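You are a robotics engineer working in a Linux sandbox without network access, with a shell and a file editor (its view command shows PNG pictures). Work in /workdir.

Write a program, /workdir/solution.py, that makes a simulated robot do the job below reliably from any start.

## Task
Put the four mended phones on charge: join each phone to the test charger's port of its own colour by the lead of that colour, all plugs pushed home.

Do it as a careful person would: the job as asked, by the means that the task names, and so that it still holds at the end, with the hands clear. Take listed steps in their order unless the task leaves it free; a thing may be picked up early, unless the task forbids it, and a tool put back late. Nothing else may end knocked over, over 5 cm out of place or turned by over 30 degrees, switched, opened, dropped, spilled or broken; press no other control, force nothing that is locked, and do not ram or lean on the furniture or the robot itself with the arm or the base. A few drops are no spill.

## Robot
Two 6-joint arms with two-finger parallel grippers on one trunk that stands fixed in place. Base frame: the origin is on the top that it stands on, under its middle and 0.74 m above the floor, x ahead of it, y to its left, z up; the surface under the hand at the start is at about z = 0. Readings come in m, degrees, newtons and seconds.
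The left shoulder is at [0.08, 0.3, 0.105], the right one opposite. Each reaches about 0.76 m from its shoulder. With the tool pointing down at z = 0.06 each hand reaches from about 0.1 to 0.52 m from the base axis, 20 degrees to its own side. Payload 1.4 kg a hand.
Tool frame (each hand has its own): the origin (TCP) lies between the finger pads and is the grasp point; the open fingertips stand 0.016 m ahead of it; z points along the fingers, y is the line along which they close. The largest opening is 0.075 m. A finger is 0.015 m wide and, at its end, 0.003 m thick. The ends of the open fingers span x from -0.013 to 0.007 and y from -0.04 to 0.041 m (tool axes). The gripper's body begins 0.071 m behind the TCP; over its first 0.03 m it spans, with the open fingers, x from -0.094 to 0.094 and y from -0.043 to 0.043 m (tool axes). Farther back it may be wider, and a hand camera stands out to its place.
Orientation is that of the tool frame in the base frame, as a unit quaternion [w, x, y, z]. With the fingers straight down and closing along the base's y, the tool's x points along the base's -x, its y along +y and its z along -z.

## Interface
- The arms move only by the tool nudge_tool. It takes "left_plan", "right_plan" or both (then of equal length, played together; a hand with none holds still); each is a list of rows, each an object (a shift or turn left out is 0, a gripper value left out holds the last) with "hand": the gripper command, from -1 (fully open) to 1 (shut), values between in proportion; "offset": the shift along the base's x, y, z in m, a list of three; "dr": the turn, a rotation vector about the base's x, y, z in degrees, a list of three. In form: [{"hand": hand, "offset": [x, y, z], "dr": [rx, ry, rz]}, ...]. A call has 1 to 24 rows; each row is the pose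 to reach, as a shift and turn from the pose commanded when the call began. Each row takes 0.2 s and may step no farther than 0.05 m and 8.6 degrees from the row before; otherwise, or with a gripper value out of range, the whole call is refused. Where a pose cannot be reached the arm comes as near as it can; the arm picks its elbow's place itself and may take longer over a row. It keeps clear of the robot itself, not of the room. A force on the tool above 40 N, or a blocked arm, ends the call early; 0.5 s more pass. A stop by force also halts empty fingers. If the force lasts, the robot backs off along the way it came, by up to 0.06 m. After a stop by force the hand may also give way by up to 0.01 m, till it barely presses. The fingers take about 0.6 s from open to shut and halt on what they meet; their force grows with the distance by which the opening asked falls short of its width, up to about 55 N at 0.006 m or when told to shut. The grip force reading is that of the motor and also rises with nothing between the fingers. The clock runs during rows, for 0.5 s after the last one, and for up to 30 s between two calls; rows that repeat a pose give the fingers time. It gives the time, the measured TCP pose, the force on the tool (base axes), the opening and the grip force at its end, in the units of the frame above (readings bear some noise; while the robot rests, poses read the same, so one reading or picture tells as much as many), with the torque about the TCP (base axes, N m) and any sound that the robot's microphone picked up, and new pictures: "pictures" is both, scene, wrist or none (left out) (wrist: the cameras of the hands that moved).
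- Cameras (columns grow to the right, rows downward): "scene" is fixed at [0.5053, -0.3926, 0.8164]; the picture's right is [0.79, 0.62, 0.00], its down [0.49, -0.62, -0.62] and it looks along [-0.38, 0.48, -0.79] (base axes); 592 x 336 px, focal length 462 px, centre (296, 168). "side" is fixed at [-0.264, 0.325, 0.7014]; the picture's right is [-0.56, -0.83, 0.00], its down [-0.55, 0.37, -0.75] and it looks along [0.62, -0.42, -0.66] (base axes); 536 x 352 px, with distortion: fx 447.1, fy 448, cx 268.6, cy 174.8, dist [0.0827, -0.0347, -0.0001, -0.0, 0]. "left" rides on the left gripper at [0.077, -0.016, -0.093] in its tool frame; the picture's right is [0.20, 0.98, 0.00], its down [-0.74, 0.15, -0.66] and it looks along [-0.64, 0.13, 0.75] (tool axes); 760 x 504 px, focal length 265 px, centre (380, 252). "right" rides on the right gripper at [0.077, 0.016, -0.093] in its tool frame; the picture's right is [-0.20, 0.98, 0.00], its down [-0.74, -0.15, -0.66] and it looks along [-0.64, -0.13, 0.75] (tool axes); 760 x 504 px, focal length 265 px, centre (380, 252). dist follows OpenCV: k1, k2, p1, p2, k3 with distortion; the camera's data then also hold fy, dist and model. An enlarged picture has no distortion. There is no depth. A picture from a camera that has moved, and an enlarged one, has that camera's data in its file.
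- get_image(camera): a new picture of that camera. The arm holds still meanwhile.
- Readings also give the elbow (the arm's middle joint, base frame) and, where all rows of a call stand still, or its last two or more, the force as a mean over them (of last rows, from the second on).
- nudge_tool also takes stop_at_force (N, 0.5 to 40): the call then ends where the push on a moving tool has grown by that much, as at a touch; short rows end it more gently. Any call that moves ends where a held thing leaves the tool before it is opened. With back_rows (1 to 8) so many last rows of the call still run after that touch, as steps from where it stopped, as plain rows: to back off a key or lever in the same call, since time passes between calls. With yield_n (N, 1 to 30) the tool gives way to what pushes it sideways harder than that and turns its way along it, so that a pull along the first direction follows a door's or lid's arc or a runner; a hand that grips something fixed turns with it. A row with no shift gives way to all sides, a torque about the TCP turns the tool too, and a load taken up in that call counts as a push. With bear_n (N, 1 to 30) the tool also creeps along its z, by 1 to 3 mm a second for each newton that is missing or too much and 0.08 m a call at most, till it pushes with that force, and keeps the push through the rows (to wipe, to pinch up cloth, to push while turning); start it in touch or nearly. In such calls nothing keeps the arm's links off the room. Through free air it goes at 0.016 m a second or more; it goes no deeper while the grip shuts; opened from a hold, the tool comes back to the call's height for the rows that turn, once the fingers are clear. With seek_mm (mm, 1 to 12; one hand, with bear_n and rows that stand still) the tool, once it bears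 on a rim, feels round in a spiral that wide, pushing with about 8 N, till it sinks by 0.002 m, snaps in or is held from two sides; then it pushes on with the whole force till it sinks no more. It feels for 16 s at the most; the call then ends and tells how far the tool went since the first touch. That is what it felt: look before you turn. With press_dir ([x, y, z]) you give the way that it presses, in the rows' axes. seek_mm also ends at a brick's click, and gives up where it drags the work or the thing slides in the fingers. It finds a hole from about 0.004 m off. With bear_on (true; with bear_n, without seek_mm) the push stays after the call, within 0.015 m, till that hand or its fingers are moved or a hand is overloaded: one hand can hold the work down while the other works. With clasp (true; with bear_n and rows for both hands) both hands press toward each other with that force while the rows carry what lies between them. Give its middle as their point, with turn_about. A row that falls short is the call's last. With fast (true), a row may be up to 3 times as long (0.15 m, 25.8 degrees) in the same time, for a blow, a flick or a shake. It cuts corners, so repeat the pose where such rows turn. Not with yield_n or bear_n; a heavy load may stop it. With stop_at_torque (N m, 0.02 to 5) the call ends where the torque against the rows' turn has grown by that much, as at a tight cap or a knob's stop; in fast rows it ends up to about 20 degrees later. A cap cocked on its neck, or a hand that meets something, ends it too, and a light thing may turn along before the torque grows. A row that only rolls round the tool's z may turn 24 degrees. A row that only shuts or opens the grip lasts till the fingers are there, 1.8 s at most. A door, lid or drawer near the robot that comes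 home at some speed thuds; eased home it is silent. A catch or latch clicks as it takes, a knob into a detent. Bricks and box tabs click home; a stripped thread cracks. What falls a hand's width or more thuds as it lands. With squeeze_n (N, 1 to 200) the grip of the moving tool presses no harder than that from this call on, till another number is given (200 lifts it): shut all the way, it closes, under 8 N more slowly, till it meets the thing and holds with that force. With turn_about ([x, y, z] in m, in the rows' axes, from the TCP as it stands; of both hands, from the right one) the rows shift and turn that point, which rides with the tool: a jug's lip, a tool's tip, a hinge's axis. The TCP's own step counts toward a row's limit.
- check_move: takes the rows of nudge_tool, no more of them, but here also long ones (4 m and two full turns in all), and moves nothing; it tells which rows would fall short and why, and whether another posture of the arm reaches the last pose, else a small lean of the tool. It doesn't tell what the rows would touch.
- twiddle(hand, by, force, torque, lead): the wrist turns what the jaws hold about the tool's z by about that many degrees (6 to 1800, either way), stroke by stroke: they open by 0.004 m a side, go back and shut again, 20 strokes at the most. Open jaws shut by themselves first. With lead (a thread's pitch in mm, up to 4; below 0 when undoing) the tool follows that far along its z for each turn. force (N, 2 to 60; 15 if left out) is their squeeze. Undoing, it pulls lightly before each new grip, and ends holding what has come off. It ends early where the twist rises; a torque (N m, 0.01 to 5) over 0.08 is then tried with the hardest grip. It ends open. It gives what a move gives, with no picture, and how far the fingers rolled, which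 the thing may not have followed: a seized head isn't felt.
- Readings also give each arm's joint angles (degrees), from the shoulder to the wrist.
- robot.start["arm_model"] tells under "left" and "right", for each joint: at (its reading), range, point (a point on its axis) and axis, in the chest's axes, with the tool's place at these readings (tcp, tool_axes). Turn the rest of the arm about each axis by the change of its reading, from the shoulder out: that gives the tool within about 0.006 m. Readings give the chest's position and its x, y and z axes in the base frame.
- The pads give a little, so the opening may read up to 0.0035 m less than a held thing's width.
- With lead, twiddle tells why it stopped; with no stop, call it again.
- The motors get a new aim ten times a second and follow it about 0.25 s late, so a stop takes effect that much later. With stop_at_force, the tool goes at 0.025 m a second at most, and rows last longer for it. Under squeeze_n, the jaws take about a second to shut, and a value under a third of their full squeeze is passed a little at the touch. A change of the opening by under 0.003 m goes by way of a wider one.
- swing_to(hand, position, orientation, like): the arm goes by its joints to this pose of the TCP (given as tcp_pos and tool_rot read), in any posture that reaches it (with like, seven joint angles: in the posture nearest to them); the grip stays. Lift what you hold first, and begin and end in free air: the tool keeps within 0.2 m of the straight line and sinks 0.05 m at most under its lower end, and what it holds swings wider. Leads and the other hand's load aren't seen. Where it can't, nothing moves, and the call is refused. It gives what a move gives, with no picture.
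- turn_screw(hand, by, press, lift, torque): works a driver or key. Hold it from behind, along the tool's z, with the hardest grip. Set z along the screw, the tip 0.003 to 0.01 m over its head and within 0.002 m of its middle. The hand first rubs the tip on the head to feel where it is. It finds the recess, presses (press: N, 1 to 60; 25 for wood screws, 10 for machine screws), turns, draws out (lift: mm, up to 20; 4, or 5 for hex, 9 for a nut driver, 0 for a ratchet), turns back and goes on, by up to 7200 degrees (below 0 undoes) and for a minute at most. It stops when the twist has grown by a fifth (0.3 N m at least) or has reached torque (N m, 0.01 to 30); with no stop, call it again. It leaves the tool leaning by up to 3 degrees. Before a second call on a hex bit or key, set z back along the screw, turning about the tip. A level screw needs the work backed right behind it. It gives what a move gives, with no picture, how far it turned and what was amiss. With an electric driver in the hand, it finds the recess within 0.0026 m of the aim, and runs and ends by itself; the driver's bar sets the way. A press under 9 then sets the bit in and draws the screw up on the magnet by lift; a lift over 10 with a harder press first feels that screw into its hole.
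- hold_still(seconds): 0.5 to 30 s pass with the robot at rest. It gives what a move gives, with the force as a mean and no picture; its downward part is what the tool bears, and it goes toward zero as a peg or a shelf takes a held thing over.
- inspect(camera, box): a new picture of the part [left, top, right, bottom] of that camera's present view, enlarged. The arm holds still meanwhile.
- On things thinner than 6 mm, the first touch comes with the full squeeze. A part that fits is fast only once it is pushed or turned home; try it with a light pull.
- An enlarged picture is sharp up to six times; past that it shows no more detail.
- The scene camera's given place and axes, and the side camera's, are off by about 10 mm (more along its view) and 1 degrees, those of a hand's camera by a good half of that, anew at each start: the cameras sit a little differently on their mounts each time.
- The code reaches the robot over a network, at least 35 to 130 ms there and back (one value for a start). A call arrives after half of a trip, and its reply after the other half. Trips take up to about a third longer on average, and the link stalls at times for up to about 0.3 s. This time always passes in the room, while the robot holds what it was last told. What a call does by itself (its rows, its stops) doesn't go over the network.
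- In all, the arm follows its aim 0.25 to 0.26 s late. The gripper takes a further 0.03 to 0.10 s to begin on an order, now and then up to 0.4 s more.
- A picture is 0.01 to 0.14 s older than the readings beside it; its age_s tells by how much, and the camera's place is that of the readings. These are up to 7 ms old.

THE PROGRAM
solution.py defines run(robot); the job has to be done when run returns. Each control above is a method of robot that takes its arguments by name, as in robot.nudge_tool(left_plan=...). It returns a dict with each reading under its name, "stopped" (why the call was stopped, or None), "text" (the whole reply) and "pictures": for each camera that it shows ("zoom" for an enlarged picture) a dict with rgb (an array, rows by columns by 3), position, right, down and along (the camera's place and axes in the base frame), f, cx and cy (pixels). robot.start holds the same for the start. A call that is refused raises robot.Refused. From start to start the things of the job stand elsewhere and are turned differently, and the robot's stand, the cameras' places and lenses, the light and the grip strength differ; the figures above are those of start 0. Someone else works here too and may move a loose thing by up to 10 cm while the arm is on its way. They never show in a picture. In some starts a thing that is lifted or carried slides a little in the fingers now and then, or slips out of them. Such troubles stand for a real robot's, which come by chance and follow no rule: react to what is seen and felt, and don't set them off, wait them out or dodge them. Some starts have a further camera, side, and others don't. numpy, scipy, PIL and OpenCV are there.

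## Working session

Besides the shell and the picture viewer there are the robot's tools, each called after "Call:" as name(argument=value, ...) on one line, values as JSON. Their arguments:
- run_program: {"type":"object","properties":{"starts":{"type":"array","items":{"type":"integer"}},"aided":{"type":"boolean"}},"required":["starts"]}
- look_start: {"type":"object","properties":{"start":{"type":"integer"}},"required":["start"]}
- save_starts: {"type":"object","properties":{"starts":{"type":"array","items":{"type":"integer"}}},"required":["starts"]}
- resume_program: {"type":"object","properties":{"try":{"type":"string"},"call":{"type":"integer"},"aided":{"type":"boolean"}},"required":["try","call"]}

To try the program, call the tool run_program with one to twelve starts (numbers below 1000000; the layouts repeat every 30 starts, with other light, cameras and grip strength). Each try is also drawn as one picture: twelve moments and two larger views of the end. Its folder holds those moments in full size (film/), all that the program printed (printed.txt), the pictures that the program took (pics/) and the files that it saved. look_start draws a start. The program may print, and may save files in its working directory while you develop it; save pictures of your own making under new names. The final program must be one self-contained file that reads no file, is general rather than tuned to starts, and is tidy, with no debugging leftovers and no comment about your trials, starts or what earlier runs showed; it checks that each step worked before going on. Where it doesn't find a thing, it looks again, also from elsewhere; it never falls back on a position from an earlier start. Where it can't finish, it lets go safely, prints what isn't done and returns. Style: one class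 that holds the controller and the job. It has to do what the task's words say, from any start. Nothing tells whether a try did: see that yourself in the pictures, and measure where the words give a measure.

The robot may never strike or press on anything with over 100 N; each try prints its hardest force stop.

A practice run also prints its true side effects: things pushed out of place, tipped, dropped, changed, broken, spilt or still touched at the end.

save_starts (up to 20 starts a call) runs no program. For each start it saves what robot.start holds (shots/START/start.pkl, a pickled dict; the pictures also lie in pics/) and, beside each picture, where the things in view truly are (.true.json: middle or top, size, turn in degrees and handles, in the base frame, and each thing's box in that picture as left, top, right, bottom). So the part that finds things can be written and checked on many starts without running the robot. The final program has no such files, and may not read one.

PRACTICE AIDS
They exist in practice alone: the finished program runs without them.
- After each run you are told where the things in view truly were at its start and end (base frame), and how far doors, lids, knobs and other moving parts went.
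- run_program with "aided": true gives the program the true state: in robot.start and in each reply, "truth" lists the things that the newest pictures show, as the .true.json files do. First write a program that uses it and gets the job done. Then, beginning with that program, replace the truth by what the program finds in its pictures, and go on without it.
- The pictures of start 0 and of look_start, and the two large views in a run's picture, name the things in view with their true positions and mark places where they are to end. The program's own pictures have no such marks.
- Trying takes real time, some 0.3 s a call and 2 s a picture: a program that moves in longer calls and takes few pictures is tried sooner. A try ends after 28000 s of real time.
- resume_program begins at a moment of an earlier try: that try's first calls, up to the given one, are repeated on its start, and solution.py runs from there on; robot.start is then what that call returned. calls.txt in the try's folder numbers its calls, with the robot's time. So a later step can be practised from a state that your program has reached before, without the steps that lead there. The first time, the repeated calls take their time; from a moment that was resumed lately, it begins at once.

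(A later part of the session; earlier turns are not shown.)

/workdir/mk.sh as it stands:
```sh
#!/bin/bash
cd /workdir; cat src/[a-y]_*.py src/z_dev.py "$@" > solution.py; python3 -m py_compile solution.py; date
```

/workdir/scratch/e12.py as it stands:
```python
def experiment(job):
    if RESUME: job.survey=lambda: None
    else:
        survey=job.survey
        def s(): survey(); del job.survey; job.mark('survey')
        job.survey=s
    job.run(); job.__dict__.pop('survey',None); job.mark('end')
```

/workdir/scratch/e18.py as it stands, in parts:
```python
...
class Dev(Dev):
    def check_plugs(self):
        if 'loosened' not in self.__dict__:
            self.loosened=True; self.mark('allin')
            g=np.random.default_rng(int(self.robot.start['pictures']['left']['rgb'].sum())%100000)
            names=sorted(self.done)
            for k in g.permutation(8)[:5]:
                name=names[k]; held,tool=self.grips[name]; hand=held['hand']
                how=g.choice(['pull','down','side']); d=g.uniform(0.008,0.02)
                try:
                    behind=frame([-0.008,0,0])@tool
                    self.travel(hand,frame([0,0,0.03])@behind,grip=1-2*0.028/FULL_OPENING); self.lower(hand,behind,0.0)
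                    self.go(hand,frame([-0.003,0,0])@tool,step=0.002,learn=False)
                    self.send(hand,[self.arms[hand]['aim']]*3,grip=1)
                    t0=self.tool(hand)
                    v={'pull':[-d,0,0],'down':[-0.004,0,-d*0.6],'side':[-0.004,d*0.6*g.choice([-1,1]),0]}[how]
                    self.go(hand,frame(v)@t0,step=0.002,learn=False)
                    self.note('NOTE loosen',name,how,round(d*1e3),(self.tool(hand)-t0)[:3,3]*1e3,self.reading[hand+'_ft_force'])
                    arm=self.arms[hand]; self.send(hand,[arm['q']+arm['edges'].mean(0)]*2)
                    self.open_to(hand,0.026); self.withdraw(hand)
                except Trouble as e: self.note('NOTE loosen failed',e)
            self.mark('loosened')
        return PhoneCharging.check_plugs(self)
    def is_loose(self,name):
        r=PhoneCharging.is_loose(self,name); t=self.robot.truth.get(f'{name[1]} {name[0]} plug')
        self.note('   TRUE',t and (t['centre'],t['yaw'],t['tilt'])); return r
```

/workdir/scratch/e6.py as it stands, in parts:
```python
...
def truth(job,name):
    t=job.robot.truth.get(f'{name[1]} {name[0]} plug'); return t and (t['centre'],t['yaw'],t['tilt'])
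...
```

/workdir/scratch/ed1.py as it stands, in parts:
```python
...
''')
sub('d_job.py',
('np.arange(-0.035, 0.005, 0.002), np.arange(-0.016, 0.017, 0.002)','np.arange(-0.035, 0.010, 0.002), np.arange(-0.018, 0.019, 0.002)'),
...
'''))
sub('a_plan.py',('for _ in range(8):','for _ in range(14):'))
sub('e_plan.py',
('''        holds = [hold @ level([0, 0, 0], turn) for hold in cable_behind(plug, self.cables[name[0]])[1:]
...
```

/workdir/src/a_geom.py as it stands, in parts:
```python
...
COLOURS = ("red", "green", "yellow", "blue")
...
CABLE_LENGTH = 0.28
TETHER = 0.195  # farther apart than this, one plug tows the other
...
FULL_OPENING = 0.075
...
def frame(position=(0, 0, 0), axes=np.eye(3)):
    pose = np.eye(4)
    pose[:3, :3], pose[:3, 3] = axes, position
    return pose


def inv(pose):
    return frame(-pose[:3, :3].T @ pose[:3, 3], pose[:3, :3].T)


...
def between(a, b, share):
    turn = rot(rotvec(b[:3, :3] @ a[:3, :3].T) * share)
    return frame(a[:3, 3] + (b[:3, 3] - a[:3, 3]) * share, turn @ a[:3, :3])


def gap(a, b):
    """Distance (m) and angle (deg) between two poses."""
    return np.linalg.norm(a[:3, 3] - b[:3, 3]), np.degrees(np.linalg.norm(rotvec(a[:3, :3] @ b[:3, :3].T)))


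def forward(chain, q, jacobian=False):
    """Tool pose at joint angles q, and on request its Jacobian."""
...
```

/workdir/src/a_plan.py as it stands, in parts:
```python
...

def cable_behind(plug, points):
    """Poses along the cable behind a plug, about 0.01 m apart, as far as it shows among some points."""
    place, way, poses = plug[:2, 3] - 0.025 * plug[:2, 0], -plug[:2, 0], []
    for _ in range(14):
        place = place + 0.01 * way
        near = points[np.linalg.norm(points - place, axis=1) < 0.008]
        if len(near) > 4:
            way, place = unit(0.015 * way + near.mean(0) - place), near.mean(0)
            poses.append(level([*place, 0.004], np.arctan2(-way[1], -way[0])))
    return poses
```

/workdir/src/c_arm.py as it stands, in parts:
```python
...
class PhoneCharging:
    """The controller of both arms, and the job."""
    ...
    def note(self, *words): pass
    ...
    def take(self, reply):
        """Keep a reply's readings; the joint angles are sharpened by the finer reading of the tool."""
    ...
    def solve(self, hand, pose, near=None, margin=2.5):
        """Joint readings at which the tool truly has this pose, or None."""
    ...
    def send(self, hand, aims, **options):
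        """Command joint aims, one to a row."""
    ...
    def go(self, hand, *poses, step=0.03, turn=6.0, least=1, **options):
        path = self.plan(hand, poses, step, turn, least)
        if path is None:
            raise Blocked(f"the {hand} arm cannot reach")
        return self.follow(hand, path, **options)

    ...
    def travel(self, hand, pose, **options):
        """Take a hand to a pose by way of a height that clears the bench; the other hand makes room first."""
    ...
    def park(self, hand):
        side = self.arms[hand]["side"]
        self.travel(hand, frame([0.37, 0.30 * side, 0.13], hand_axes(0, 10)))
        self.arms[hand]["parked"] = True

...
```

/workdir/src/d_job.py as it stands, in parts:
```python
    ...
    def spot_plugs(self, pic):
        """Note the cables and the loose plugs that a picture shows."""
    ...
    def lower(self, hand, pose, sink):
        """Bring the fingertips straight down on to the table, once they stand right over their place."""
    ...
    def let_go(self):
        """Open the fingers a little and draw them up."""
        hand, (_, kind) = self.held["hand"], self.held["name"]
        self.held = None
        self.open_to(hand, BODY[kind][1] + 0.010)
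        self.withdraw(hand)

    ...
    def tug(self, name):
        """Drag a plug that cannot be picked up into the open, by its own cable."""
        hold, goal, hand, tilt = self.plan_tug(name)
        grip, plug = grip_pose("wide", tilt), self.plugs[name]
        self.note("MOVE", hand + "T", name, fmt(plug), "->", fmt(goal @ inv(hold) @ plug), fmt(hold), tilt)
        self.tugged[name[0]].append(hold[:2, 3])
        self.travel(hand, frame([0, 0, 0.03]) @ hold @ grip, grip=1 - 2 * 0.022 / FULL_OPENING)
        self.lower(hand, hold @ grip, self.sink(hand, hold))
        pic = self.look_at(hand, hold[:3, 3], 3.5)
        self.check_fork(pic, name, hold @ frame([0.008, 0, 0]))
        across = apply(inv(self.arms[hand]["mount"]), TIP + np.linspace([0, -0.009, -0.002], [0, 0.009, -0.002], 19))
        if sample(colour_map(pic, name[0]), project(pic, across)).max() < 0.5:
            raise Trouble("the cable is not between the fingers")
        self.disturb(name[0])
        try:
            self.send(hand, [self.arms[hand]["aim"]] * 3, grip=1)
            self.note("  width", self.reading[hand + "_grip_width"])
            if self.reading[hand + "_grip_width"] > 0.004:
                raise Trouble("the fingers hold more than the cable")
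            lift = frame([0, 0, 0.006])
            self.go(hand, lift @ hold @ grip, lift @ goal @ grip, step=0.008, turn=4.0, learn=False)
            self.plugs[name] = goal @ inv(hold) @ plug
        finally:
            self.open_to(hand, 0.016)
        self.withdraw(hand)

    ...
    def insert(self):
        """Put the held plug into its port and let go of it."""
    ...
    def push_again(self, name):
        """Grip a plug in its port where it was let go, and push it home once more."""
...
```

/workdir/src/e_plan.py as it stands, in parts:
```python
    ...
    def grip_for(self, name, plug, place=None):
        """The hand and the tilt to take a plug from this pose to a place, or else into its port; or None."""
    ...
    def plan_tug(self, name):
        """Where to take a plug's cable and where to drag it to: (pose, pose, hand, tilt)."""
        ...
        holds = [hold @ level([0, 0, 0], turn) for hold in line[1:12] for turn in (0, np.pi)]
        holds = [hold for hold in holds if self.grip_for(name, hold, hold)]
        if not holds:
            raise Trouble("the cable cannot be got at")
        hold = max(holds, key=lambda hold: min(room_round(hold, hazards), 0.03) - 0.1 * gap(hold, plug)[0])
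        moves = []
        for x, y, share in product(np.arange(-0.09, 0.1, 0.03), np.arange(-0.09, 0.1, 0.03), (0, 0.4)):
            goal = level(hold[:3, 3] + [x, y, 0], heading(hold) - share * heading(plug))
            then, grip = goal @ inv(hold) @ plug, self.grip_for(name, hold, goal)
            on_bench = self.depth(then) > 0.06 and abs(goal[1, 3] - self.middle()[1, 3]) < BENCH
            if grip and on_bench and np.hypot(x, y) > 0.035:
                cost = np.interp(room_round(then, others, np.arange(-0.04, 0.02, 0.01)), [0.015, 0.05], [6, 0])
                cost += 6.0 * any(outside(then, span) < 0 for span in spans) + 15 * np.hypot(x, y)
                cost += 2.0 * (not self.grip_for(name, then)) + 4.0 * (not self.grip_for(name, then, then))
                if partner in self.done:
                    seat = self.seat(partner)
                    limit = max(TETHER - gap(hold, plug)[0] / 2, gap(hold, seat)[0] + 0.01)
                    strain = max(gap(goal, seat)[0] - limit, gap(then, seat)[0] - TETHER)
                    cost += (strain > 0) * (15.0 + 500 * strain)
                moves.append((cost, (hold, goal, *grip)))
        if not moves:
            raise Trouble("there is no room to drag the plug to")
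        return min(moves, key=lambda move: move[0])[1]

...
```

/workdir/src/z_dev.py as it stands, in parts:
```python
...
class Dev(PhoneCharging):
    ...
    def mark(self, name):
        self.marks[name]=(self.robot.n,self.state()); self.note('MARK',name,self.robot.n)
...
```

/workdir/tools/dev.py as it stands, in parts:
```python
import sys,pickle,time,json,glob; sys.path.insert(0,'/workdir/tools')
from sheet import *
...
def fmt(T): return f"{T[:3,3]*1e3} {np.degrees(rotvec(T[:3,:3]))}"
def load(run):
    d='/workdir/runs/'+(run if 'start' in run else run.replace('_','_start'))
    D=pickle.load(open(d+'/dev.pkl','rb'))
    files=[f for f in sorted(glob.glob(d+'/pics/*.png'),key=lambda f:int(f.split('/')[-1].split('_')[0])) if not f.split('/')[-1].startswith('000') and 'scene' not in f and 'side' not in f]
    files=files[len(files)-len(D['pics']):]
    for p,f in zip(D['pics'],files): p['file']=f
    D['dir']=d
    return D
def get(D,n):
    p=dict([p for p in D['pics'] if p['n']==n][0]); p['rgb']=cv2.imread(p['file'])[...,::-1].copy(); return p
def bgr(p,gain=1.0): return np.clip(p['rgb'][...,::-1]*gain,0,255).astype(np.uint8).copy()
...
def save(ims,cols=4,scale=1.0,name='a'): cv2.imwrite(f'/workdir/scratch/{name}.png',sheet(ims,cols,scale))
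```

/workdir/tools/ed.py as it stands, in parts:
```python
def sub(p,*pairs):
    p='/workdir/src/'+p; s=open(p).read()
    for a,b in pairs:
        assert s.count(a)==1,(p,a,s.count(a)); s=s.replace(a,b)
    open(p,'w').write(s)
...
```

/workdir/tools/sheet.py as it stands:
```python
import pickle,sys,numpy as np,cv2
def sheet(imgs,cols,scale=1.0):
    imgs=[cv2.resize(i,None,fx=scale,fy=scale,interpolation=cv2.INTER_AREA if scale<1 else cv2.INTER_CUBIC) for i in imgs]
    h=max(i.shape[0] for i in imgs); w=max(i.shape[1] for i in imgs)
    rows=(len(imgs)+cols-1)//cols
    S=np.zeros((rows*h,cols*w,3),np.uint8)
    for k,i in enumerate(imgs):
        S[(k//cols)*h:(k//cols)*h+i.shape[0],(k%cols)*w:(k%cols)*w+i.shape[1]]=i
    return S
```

View /workdir/scratch/a.png

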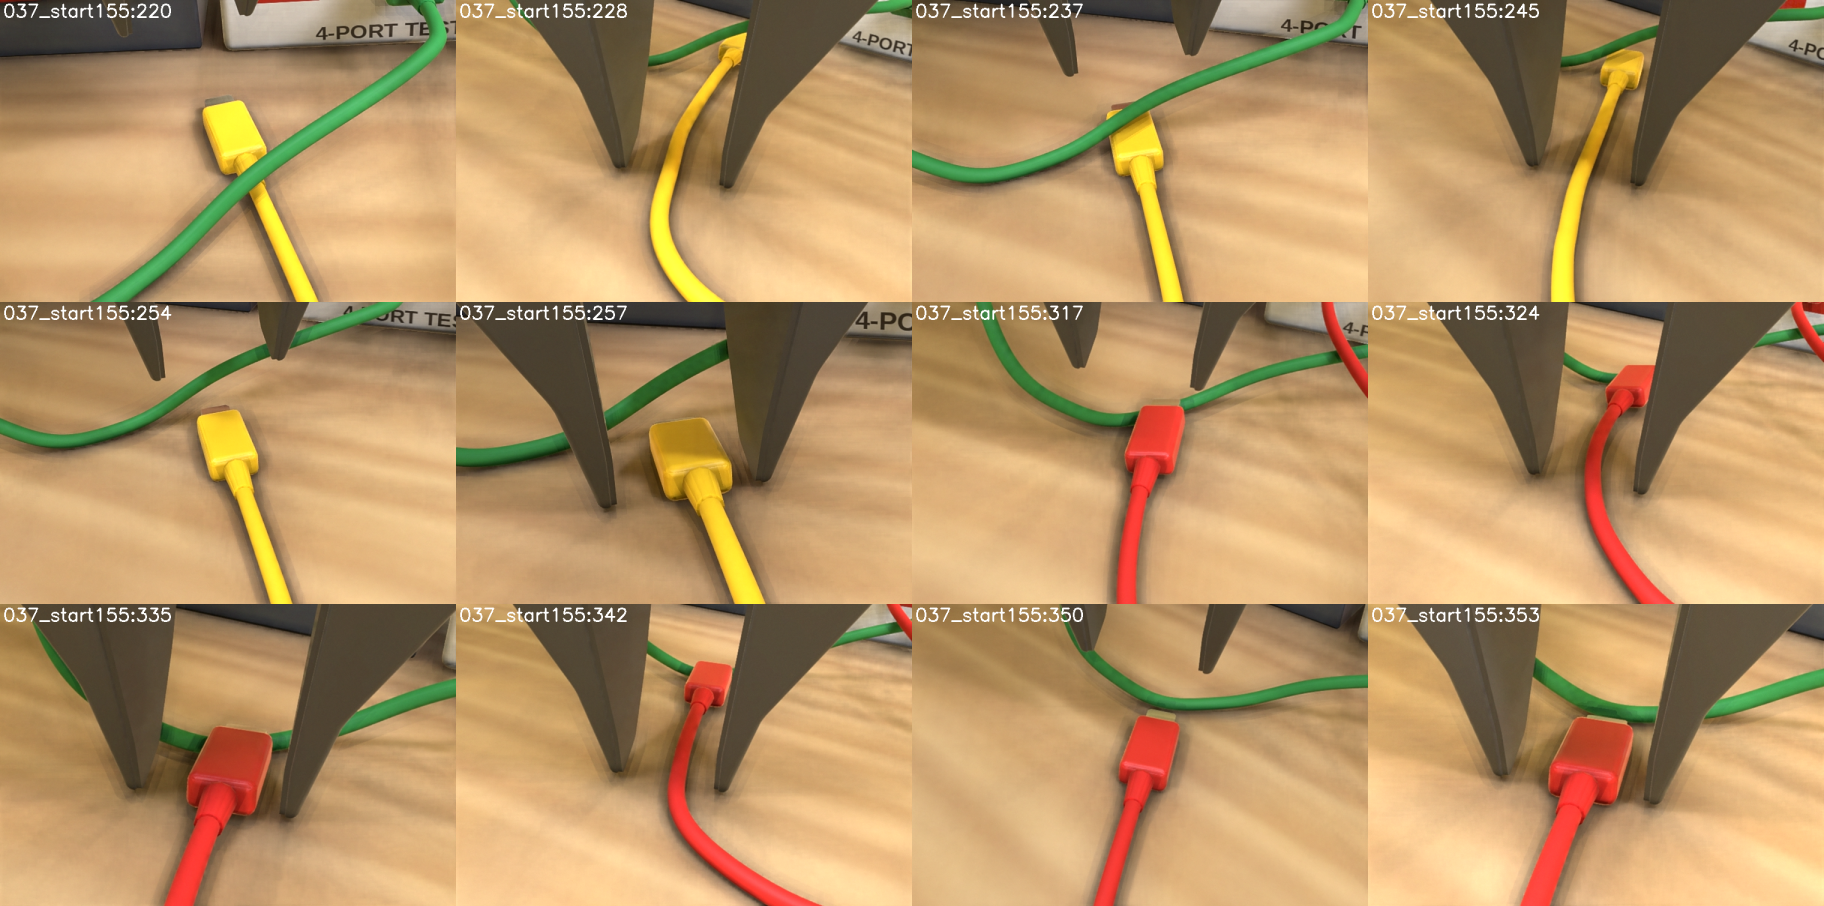

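```bash
cd /workdir && python3 - <<'E'
import sys; sys.path.insert(0,'/workdir/tools')
from ed import *
sub('e_plan.py',('''            then, grip = goal @ inv(hold) @ plug, self.grip_for(name, hold, goal)
''','''            then, grip = trailed(plug, hold, goal), self.grip_for(name, hold, goal)
'''),('max(TETHER - gap(hold, plug)[0] / 2, gap(hold, seat)[0] + 0.01)','max(CABLE_LENGTH - 0.025 - gap(hold, plug)[0], gap(hold, seat)[0] + 0.01)'))
sub('a_plan.py',('''def cable_behind(plug, points):''','''def trailed(plug, hold, goal):
    """About where a plug ends up when its cable is dragged from a hold to a goal; sideways it mostly springs back."""
    rigid = goal @ inv(hold) @ plug
    drawn = plug @ frame([gap(hold, plug)[0] - gap(goal, plug)[0], 0, 0])
    return between(drawn, rigid, np.interp(gap(hold, plug)[0], [0.045, 0.08], [0.8, 0.2]))


def cable_behind(plug, points):'''))
sub('d_job.py',('self.plugs[name] = goal @ inv(hold) @ plug','self.plugs[name] = trailed(plug, hold, goal)'),('fmt(goal @ inv(hold) @ plug), fmt(hold)','fmt(trailed(plug, hold, goal)), fmt(hold), fmt(goal)'))
s=open('scratch/e18.py').read()
s=s.replace("d=g.uniform(0.008,0.02)","d=g.uniform(0.022,0.04)+0.009*(name[1]=='narrow')").replace("self.loosened=True; self.mark('allin')","self.mark('allin'); self.loosened=True")
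s=s.replace("[-0.004,0,-d*0.6]","[-0.01,0,-d*0.8]").replace("[-0.004,d*0.6*","[-0.01,d*0.8*")
open('scratch/e18.py','w').write(s)
open('scratch/r.py','w').write('''RESUME=('037_start174','allin')
_e=experiment
def experiment(job):
    del job.__dict__['loosened']; _e(job)
''')
E
sed -i "s/int(self.robot.start\['pictures'\]\['left'\]\['rgb'\].sum())%100000/int(abs(self.arms['left']['error'][0])*1e7)%100000/" scratch/e18.py
cat > scratch/q5.py <<'E'
exec(open('/workdir/tools/dev.py').read())
for run,n,name in (('035_start155',337,('red','narrow')),('037_start155',224,('yellow','narrow')),('037_start155',241,('yellow','narrow')),('037_start155',320,('red','narrow')),('037_start155',338,('red','narrow'))):
    D=load(run); st=[m for m in D['marks'].values() if m[0]<=n][-1]
    job=PhoneCharging.__new__(PhoneCharging); job.__dict__.update(st[1]); job.note=lambda *a:None; job.tugged={c:[] for c in COLOURS}
    for p in D['pics']:
        if st[0]<p['n']<=n: job.spot_plugs(get(D,p['n']))
    h,g,hand,t=job.plan_tug(name); print(fmt(job.plugs[name]),'hold',fmt(h),'goal',fmt(g),'then',fmt(trailed(job.plugs[name],h,g)),hand,t)
E
python3 scratch/q5.py; grep "MARK allin" runs/037_start*/log.txt; ./mk.sh scratch/e18.py scratch/r.py
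```

```text
[378.77  36.89   3.5 ] [  0.   0. -54.] hold [283.63 119.88   4.  ] [ 0.    0.   16.91] goal [253.63  89.88   4.  ] [ 0.    0.   16.91] then [368.23  37.14   3.5 ] [  0.   0. -54.] left 25.0
[377.7  84.8   3.5] [ 0.  0. 18.] hold [298.46  54.46   4.  ] [ 0.    0.   26.14] goal [268.46 -35.54   4.  ] [ 0.    0.   18.94] then [313.24  45.56   3.5 ] [ 0.    0.   16.56] right 25.0
[349.75  83.66   3.5 ] [ 0.  0. 36.] hold [304.29  53.43   4.  ] [ 0.    0.   32.31] goal [244.29  -6.57   4.  ] [ 0.    0.   32.31] then [286.79  27.5    3.5 ] [ 0.  0. 36.] left 25.0
[327.77 106.78   3.5 ] [0. 0. 9.] hold [284.13  97.2    4.  ] [ 0.    0.   16.74] goal [224.13  37.2    4.  ] [ 0.    0.   16.74] then [263.94  56.27   3.5 ] [0. 0. 9.] left 25.0
[321.03 112.81   3.5 ] [ 0.  0. 18.] hold [277.75 100.5    4.  ] [ 0.    0.   15.57] goal [217.75  70.5    4.  ] [ 0.    0.   15.57] then [260.36  84.69   3.5 ] [ 0.  0. 18.] left 25.0
runs/037_start155/log.txt:[733|368] MARK allin 368
runs/037_start174/log.txt:[529|265] MARK allin 265
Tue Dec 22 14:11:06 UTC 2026
```

Call:
resume_program(try="037_start174", call=265, aided=true)

```text
start 174: the program ran to its end; ended at 710 s after 95 calls; force stops 0; side effects: none; picture: runs/038_start174/film.png
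truly, at the start (base frame, m): green lead middle [0.279, -0.06, 0.002]; wide green plug middle [0.366, -0.024, 0.004], turned -89.0 degrees; narrow green plug middle [0.366, -0.096, 0.004], turned -89.0 degrees; red lead middle [0.177, 0.157, 0.002]; wide red plug middle [0.267, 0.13, 0.004], turned -84.0 degrees; narrow red plug middle [0.259, 0.201, 0.004], turned -84.0 degrees; blue lead middle [0.316, -0.183, 0.002]; wide blue plug middle [0.41, -0.191, 0.004], turned -118.0 degrees; narrow blue plug middle [0.377, -0.255, 0.004], turned -118.0 degrees; yellow lead middle [0.302, 0.027, 0.002]; wide yellow plug middle [0.396, 0.021, 0.004], turned -71.0 degrees; narrow yellow plug middle [0.372, 0.089, 0.004], turned -71.0 degrees; large camera middle [0.415, -0.359, 0.016], turned -86.0 degrees; small camera middle [0.339, -0.359, 0.016], turned -90.0 degrees; green phone middle [0.509, 0.225, 0.031], turned -90.0 degrees; logic board middle [0.415, -0.415, 0.015], turned -86.0 degrees
truly, at the end (base frame, m): green lead middle [0.359, 0.126, 0.024]; wide green plug middle [0.423, 0.028, 0.031], turned -90.0 degrees; narrow green plug middle [0.422, 0.223, 0.03], turned -85.0 degrees; red lead middle [0.339, 0.09, 0.017]; wide red plug middle [0.423, 0.064, 0.031], turned -90.0 degrees; narrow red plug middle [0.423, 0.137, 0.03], turned -92.0 degrees; blue lead middle [0.338, -0.083, 0.016]; wide blue plug middle [0.423, -0.044, 0.031], turned -90.0 degrees; narrow blue plug middle [0.423, -0.116, 0.031], turned -91.0 degrees; yellow lead middle [0.358, -0.11, 0.025]; wide yellow plug middle [0.423, -0.008, 0.031], turned -90.0 degrees; narrow yellow plug middle [0.423, -0.206, 0.03], turned -90.0 degrees; small camera middle [0.339, -0.359, 0.016],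 turned -90.0 degrees; large camera middle [0.415, -0.359, 0.016], turned -86.0 degrees; selfie camera middle [0.349, -0.415, 0.015], turned -85.0 degrees; logic board middle [0.415, -0.415, 0.015], turned -86.0 degrees
All four phones are on charge.
```

```bash
cd /workdir && cat > tools/ck.sh <<'E'
#!/bin/bash
for f in "$@"; do echo "== $f"; sed -n '/MARK allin/,$p' /workdir/runs/$f/log.txt | grep -E "NOTE|BARE|TRUE|MOVE|press|TRY|width|TROUBLE|SEND|Error" | sed 's/np.float64//g' | cut -c1-120 | awk '/TRUE/{printf " %s", substr($0,index($0,"TRUE")); next} {printf "\n%s",$0}' | grep -vE "BARE.* 0\.[0-9] True TRUE ..0.[34][27]3, [-0-9.]*, 0.031., -9[01].0, 9[01]" ; done
E
chmod +x tools/ck.sh; tools/ck.sh 038_start174
```

```text
== 038_start174

[545|272] NOTE loosen ('yellow', 'narrow') down 32 [-1.31  1.11 -3.38] [-3.6, -0.5, 16.1]
[567|282] NOTE loosen ('red', 'narrow') down 43 [-1.1  -1.74 -7.58] [-4.9, 1.2, 18.3]
[587|291] NOTE loosen ('green', 'narrow') side 49 [-2.43 -8.25 -1.11] [-2.0, 10.8, 0.2]
[609|301] NOTE loosen ('blue', 'wide') down 28 [-1.35  0.85 -3.06] [0.1, 1.1, 11.7]
[628|310] NOTE loosen ('blue', 'narrow') side 46 [-2.56  6.86 -1.14] [-4.8, -10.8, 0.5]
[638|316] BARE ('green', 'narrow') 0.1 True TRUE ([0.422, 0.223, 0.03], -85.0, 92)
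[641|318] BARE ('red', 'narrow') 0.7 True TRUE ([0.423, 0.137, 0.03], -92.0, 94)
[655|327] BARE ('blue', 'wide') 5.8 True TRUE ([0.423, -0.044, 0.03], -90.0, 93)
[657|329] BARE ('blue', 'narrow') 0.0 True TRUE ([0.423, -0.116, 0.031], -92.0, 91)
[660|331] BARE ('yellow', 'narrow') 0.0 True TRUE ([0.423, -0.206, 0.03], -90.0, 92)
[660|331] MOVE rightP ('blue', 'wide') [412.57 -41.28  31.1 ] [0.   0.   0.57]
[670|336]   width 0.015
[673|337]   press 13.0 [11.8  -1.13  1.5 ] [-0.4  -0.5  -0.11] []
[675|338]   press 17.0 [13.24 -1.51  1.96] [-0.38 -0.62 -0.34] []
[676|339] TRY right ('blue', 'wide') False
[686|344] BARE ('green', 'narrow') 0.2 True TRUE ([0.422, 0.223, 0.03], -85.0, 92)
[688|346] BARE ('red', 'narrow') 0.6 True TRUE ([0.423, 0.137, 0.03], -92.0, 94)
[702|355] BARE ('blue', 'wide') 1.0 True TRUE ([0.423, -0.044, 0.031], -90.0, 91)
[707|359] BARE ('yellow', 'narrow') 0.0 True TRUE ([0.423, -0.206, 0.03], -90.0, 92)
```

```bash
cd /workdir && ls runs | tail -6 && tail -3 runs/034_start155/calls.txt && cat > scratch/e19.py <<'E'
RESUME=('037_start155','end')
def experiment(job):
    lead={h:a['aim']-a['q'] for h,a in job.arms.items()}
    job.take(job.robot.start)
    for h,a in job.arms.items(): a['aim']=a['q']+lead[h]
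    job.note('MARK allin')
    name=NAME
    for k in range(2):
        job.is_loose(name); t=job.robot.truth.get(f'{name[1]} {name[0]} plug'); job.note('   TRUE',t and (t['centre'],t['yaw'],t['tilt']))
        if k==0: job.push_again(name)
    job.park('left')
E
echo "NAME=('green','narrow')" > scratch/r.py; ./mk.sh scratch/e19.py scratch/r.py
```

```text
034_start177
035_start155
036_start155
037_start155
037_start174
038_start174
362 700.3 s inspect
363 700.4 s inspect
364 703.3 s nudge_tool
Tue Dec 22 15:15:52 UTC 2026
```

Call:
resume_program(try="034_start155", call=364, aided=true)

```text
start 155: the program ran to its end; ended at 733 s after 16 calls; force stops 0; side effects: none; picture: runs/039_start155/film.png
truly, at the start (base frame, m): green lead middle [0.319, -0.069, 0.002]; wide green plug middle [0.393, -0.011, 0.004], turned -74.0 degrees; narrow green plug middle [0.413, -0.08, 0.004], turned -74.0 degrees; red lead middle [0.328, 0.189, 0.002]; wide red plug middle [0.411, 0.144, 0.004], turned -95.0 degrees; narrow red plug middle [0.418, 0.216, 0.004], turned -95.0 degrees; blue lead middle [0.285, -0.284, 0.002]; wide blue plug middle [0.335, -0.207, 0.004], turned -52.0 degrees; narrow blue plug middle [0.379, -0.264, 0.004], turned -52.0 degrees; yellow lead middle [0.26, 0.059, 0.002]; wide yellow plug middle [0.353, 0.074, 0.004], turned -59.0 degrees; narrow yellow plug middle [0.316, 0.135, 0.004], turned -59.0 degrees; large camera middle [0.415, -0.359, 0.016], turned -86.0 degrees; small camera middle [0.339, -0.359, 0.016], turned -90.0 degrees; green phone middle [0.509, 0.225, 0.031], turned -90.0 degrees; logic board middle [0.415, -0.415, 0.015], turned -86.0 degrees
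truly, at the end (base frame, m): green lead middle [0.365, 0.122, 0.023]; wide green plug middle [0.423, 0.028, 0.031], turned -90.0 degrees; narrow green plug middle [0.423, 0.225, 0.031], turned -89.0 degrees; red lead middle [0.337, 0.107, 0.027]; wide red plug middle [0.423, 0.064, 0.031], turned -90.0 degrees; narrow red plug middle [0.423, 0.137, 0.031], turned -90.0 degrees; blue lead middle [0.338, -0.077, 0.016]; wide blue plug middle [0.423, -0.044, 0.031], turned -90.0 degrees; narrow blue plug middle [0.423, -0.117, 0.031], turned -90.0 degrees; yellow lead middle [0.358, -0.109, 0.028]; wide yellow plug middle [0.423, -0.008, 0.031], turned -90.0 degrees; narrow yellow plug middle [0.423, -0.205, 0.031], turned -90.0 degrees; small camera middle [0.339, -0.359, 0.016], turned -90.0 degrees; large camera middle [0.415, -0.359, 0.016], turned -86.0 degrees; selfie camera middle [0.349, -0.415, 0.015], turned -85.0 degrees; logic board middle [0.415, -0.415, 0.015], turned -86.0 degrees
```

```bash
cd /workdir && grep -vE "hover" runs/039_start155/log.txt | cut -c1-160; python3 - <<'E'
exec(open('/workdir/tools/dev.py').read())
ims=[]
for run,ns in (('039_start155',None),('038_start174',(316,318,327,355,329,331))):
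    D=load(run)
    for n in ns or [p['n'] for p in D['pics']]:
        p=get(D,n); im=bgr(p)[60:380,200:560].copy(); cv2.putText(im,f'{run[:3]}:{n}',(5,25),0,0.8,(255,255,255),2); ims.append(im)
save(ims,4,1.0)
E
```

```text
/workdir/runs/039_start155
[703|435] MARK allin
[706|437] BARE ('green', 'narrow') 7.4 True
[706|437]    TRUE ([0.422, 0.221, 0.031], -77.0, 90)
[706|437] MOVE leftP ('green', 'narrow') [412.15 227.8   30.94] [0.   0.   1.84]
[717|442]   landed [ 2.73 -0.44 -0.75]
[720|444]   width 0.0112
[723|445] SEND stopped in row 13 (left hand): the arm was blocked; the commanded pose is now the measured one clock: 723.4
left_tcp_pos: [0.4214, 0.2244, 0.0408]
left_tool_rot: [0.241, -0.013, 0.97, -0.007]
left_ft_force: [0.4, -0.7, -1.5]
left_ft_torque: [0.02, 0.09, -0.05]
left_grip_width: 0.0112
left_grip_force: 53.2
left_joint angles: [12.8, 9.0, 0.0, 116.1, 27.5, 95.6, 13.0]
left_elbow: [0.1211, 0.2861, 0.3681]
right_tcp_pos: [0.3682, -0.3107, 0.1242]
right_tool_rot: [0.093, 0.014, 0.996, -0.006]
right_ft_force: [-0.7, -0.1, -0.6]
right_ft_torque: [-0.01, 0.0, -0.01]
right_grip_width: 0.075
right_grip_force: 0.0
right_joint angles: [-1.7, 7.6, 0.0, 95.7, 66.0, 90.4, -0.1]
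right_elbow: [0.1156, -0.3034, 0.3686]
left joints allow a turn about the tool's z of: [130.0, -110.0]
chest position: [0.0003, 0.0001, 0.1051]
chest axes: [[1.0, 0.0, 0.0], [0.0, 1.0, 0.0], [0.0, 0.0, 1.0]]
stops so far: 1
stopped in row 13 (left hand): the arm was blocked; the commanded pose is now the measured one
[725|446]   rest [7.58 0.67 0.6 ] [ 0.31  0.42 -0.14]
[725|446] TRY left ('green', 'narrow') False
[731|450] BARE ('green', 'narrow') 0.0 True
[731|450]    TRUE ([0.423, 0.225, 0.031], -89.0, 91)
```

View /workdir/scratch/a.png

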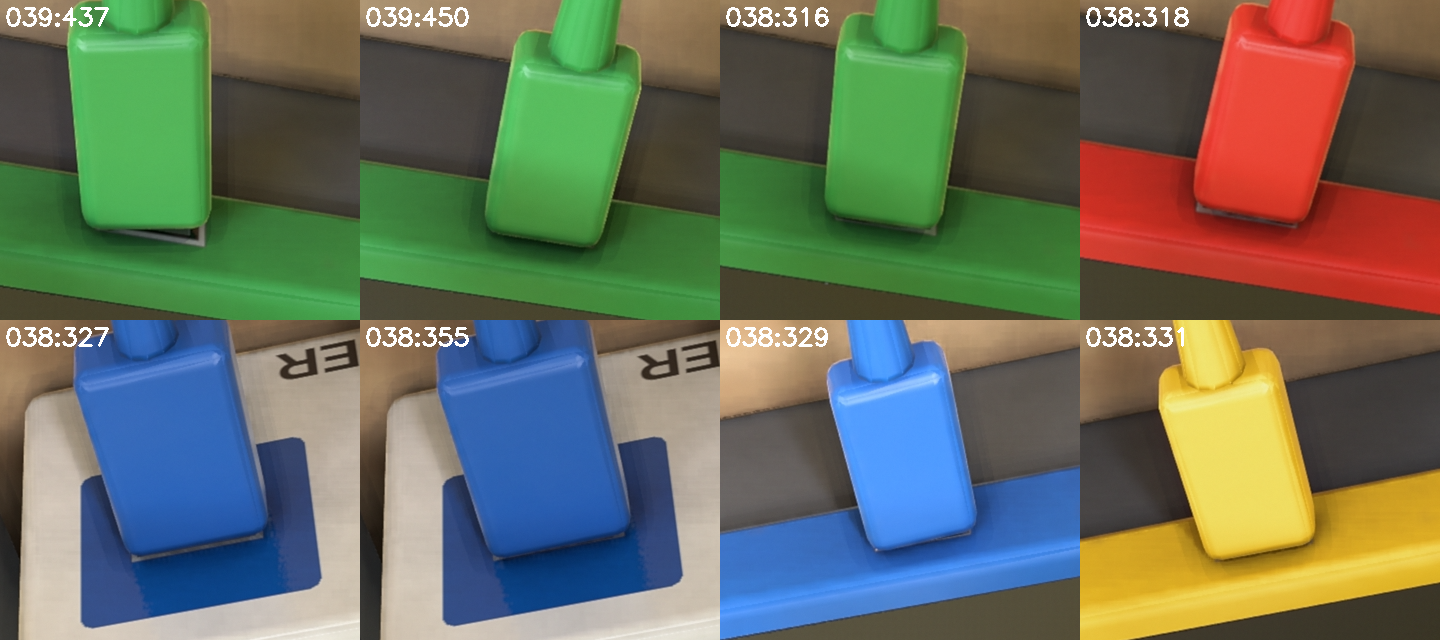

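```bash
cd /workdir && cat scratch/e12.py > scratch/e20.py; cat >> scratch/e20.py <<'E'
RESUME=('037_start174','allin')
class Dev(Dev):
    def check_plugs(self):
        if 'pulled' not in self.__dict__:
            self.mark('allin'); self.pulled=True
            for name,out in ((('red','wide'),0.003),(('green','narrow'),0.003),(('yellow','wide'),0.006),(('blue','narrow'),0.005)):
                held,tool=self.grips[name]; hand=held['hand']; arm=self.arms[hand]
                try:
                    behind=frame([-0.008,0,0])@tool
                    self.travel(hand,frame([0,0,0.03])@behind,grip=1-2*0.028/FULL_OPENING); self.lower(hand,behind,0.0)
                    self.go(hand,frame([-0.002,0,0])@tool,step=0.002,learn=False)
                    self.send(hand,[arm['aim']]*3,grip=1)
                    t0=self.tool(hand); back=np.linalg.solve(forward(arm['chain'],arm['q'],True)[1],[-1,0,0,0,0,0])
                    for k in range(12):
                        self.send(hand,[arm['aim']+back*0.002*j for j in (1,2,3)])
                        d=(self.tool(hand)-t0)[0,3]
                        if d<-0.008-0.01*(name[1]=='narrow'): break
                    self.note('NOTE pulled',name,k,d*1e3,self.reading[hand+'_ft_force'])
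                    self.snapped=False; self.held=held
                    self.go(hand,frame([d,0,0])@t0,frame([-out-0.009*(name[1]=='narrow'),0,0])@t0,step=0.0015,learn=False)
                    self.note('NOTE back in',(self.tool(hand)-t0)[:3,3]*1e3,self.snapped)
                except Trouble as e: self.note('NOTE loosen failed',e)
                self.held=held; self.let_go()
            self.mark('loosened')
        return PhoneCharging.check_plugs(self)
    def is_loose(self,name):
        r=PhoneCharging.is_loose(self,name); t=self.robot.truth.get(f'{name[1]} {name[0]} plug')
        self.note('   TRUE',t and (t['centre'],t['yaw'],t['tilt'])); return r
E
./mk.sh scratch/e20.py
```

```text
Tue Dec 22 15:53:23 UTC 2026
```

Call:
resume_program(try="037_start174", call=265, aided=true)

```text
start 174: the program ran to its end; ended at 841 s after 168 calls; force stops 0; side effects: none; picture: runs/040_start174/film.png
truly, at the start (base frame, m): green lead middle [0.279, -0.06, 0.002]; wide green plug middle [0.366, -0.024, 0.004], turned -89.0 degrees; narrow green plug middle [0.366, -0.096, 0.004], turned -89.0 degrees; red lead middle [0.177, 0.157, 0.002]; wide red plug middle [0.267, 0.13, 0.004], turned -84.0 degrees; narrow red plug middle [0.259, 0.201, 0.004], turned -84.0 degrees; blue lead middle [0.316, -0.183, 0.002]; wide blue plug middle [0.41, -0.191, 0.004], turned -118.0 degrees; narrow blue plug middle [0.377, -0.255, 0.004], turned -118.0 degrees; yellow lead middle [0.302, 0.027, 0.002]; wide yellow plug middle [0.396, 0.021, 0.004], turned -71.0 degrees; narrow yellow plug middle [0.372, 0.089, 0.004], turned -71.0 degrees; large camera middle [0.415, -0.359, 0.016], turned -86.0 degrees; small camera middle [0.339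, -0.359, 0.016], turned -90.0 degrees; green phone middle [0.509, 0.225, 0.031], turned -90.0 degrees; logic board middle [0.415, -0.415, 0.015], turned -86.0 degrees
truly, at the end (base frame, m): green lead middle [0.354, 0.127, 0.024]; wide green plug middle [0.423, 0.028, 0.031], turned -90.0 degrees; narrow green plug middle [0.409, 0.224, 0.031], turned -89.0 degrees; red lead middle [0.339, 0.092, 0.017]; wide red plug middle [0.423, 0.064, 0.031], turned -90.0 degrees; narrow red plug middle [0.423, 0.137, 0.031], turned -90.0 degrees; blue lead middle [0.329, -0.078, 0.017]; wide blue plug middle [0.423, -0.044, 0.031], turned -90.0 degrees; narrow blue plug middle [0.406, -0.117, 0.031], turned -90.0 degrees; yellow lead middle [0.347, -0.123, 0.029]; wide yellow plug middle [0.393, -0.005, 0.014], turned -171.0 degrees; narrow yellow plug middle [0.423, -0.205, 0.031], turned -90.0 degrees; small camera middle [0.339, -0.359, 0.016], turned -90.0 degrees; large camera middle [0.415, -0.359, 0.016], turned -86.0 degrees; selfie camera middle [0.349, -0.415, 0.015], turned -85.0 degrees; logic board middle [0.415, -0.415, 0.015], turned -86.0 degrees
Stopped: too many attempts have failed.
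Not plugged in: wide yellow.
```

```bash
cd /workdir && tools/ck.sh 040_start174
```

```text
== 040_start174

[551|280] NOTE pulled ('red', 'wide') 8 -9.042599911347537 [15.6, -5.4, 0.5]
[554|281] NOTE back in [-7.81 -0.61  0.29] False
[575|294] NOTE pulled ('green', 'narrow') 5 -20.533840381189606 [7.9, -0.9, 1.2]
[578|295] NOTE back in [-14.77  -0.02   0.07] False
[607|313] NOTE pulled ('yellow', 'wide') 9 -47.09509506066745 [4.5, 4.6, 0.0]
[616|315] NOTE back in [-8.72 -0.13  0.53] False
[637|328] NOTE pulled ('blue', 'narrow') 5 -19.55702424733824 [6.3, 2.3, 0.3]
[640|329] NOTE back in [-17.09   0.01   0.17] False
[649|334] BARE ('green', 'narrow') 0.0 True TRUE ([0.409, 0.224, 0.031], -90.0, 90)
[653|338] BARE ('red', 'wide') 35.9 True TRUE ([0.414, 0.062, 0.03], -89.0, 93)
[663|343] BARE ('yellow', 'wide') 105.4 False TRUE ([0.393, -0.005, 0.014], -171.0, 61)
[665|345] BARE ('blue', 'wide') 1.3 True TRUE ([0.423, -0.044, 0.031], -90.0, 90)
[668|347] BARE ('blue', 'narrow') 0.0 True TRUE ([0.406, -0.117, 0.031], -90.0, 90)
[670|349] MOVE leftP ('red', 'wide') [411.87  65.43  30.68] [0.   0.   0.57]
[684|355]   width 0.0149
[687|356]   press 13.0 [16.26  1.84  1.3 ] [ 0.17 -1.04  0.67] []
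[689|357]   press 17.0 [21.1   2.26  2.59] [ 0.2  -2.12  1.09] ['heard: snap']
[690|358] TRY left ('red', 'wide') True
[696|362] BARE ('green', 'narrow') 0.0 True TRUE ([0.409, 0.224, 0.031], -89.0, 90)
[701|366] BARE ('red', 'wide') 6.1 True TRUE ([0.423, 0.064, 0.03], -90.0, 94)
[713|373] BARE ('blue', 'narrow') 0.0 True TRUE ([0.406, -0.117, 0.031], -90.0, 90)
[716|375] MOVE leftP ('red', 'wide') [411.87  65.43  30.68] [0.   0.   0.57]
[729|381]   width 0.0147
[732|382]   press 13.0 [12.18  1.54  1.71] [-0.02 -0.15 -0.04] []
[734|383]   press 17.0 [13.33  1.74  2.02] [ 0.01 -0.39  0.17] []
[736|384] TRY left ('red', 'wide') False
[742|388] BARE ('green', 'narrow') 0.0 True TRUE ([0.409, 0.224, 0.031], -89.0, 90)
[758|399] BARE ('blue', 'narrow') 0.0 True TRUE ([0.406, -0.117, 0.031], -90.0, 90)
[763|403] MOVE right25 ('yellow', 'wide') [389.13   9.47   4.05] [ 0.  0. 99.] -> False
[769|405] TROUBLE the plug is not where it was
[777|408] MOVE right25 ('yellow', 'wide') [388.08  -2.93   4.05] [ 0.  0. 99.] -> False
[783|410] TROUBLE the plug is not where it was
[791|413] TROUBLE there is no room to drag the plug to
[794|415] MOVE right25 ('yellow', 'wide') [388.79  -3.79   4.05] [ 0.  0. 90.] -> False
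[800|417] TROUBLE the plug is not where it was
[808|420] MOVE right25 ('yellow', 'wide') [387.7   -4.02   4.05] [ 0.  0. 90.] -> False
[813|422] TROUBLE the plug is not where it was
[821|425] TROUBLE there is no room to drag the plug to
[824|427] MOVE right25 ('yellow', 'wide') [388.05  -4.45   4.05] [ 0.  0. 90.] -> False
[829|429] TROUBLE the plug is not where it was
```

```bash
cd /workdir && python3 fin.py && wc -l solution.py src/*.py && ls
```

```text
1785 lines
  1784 solution.py
   176 src/a_geom.py
    54 src/a_plan.py
   394 src/b_vision.py
   387 src/c_arm.py
   431 src/d_job.py
   379 src/e_plan.py
    55 src/z_dev.py
  3660 total
__pycache__
fin.py
mk.sh
pics
runs
scratch
shots
solution.py
src
start0
tools
```

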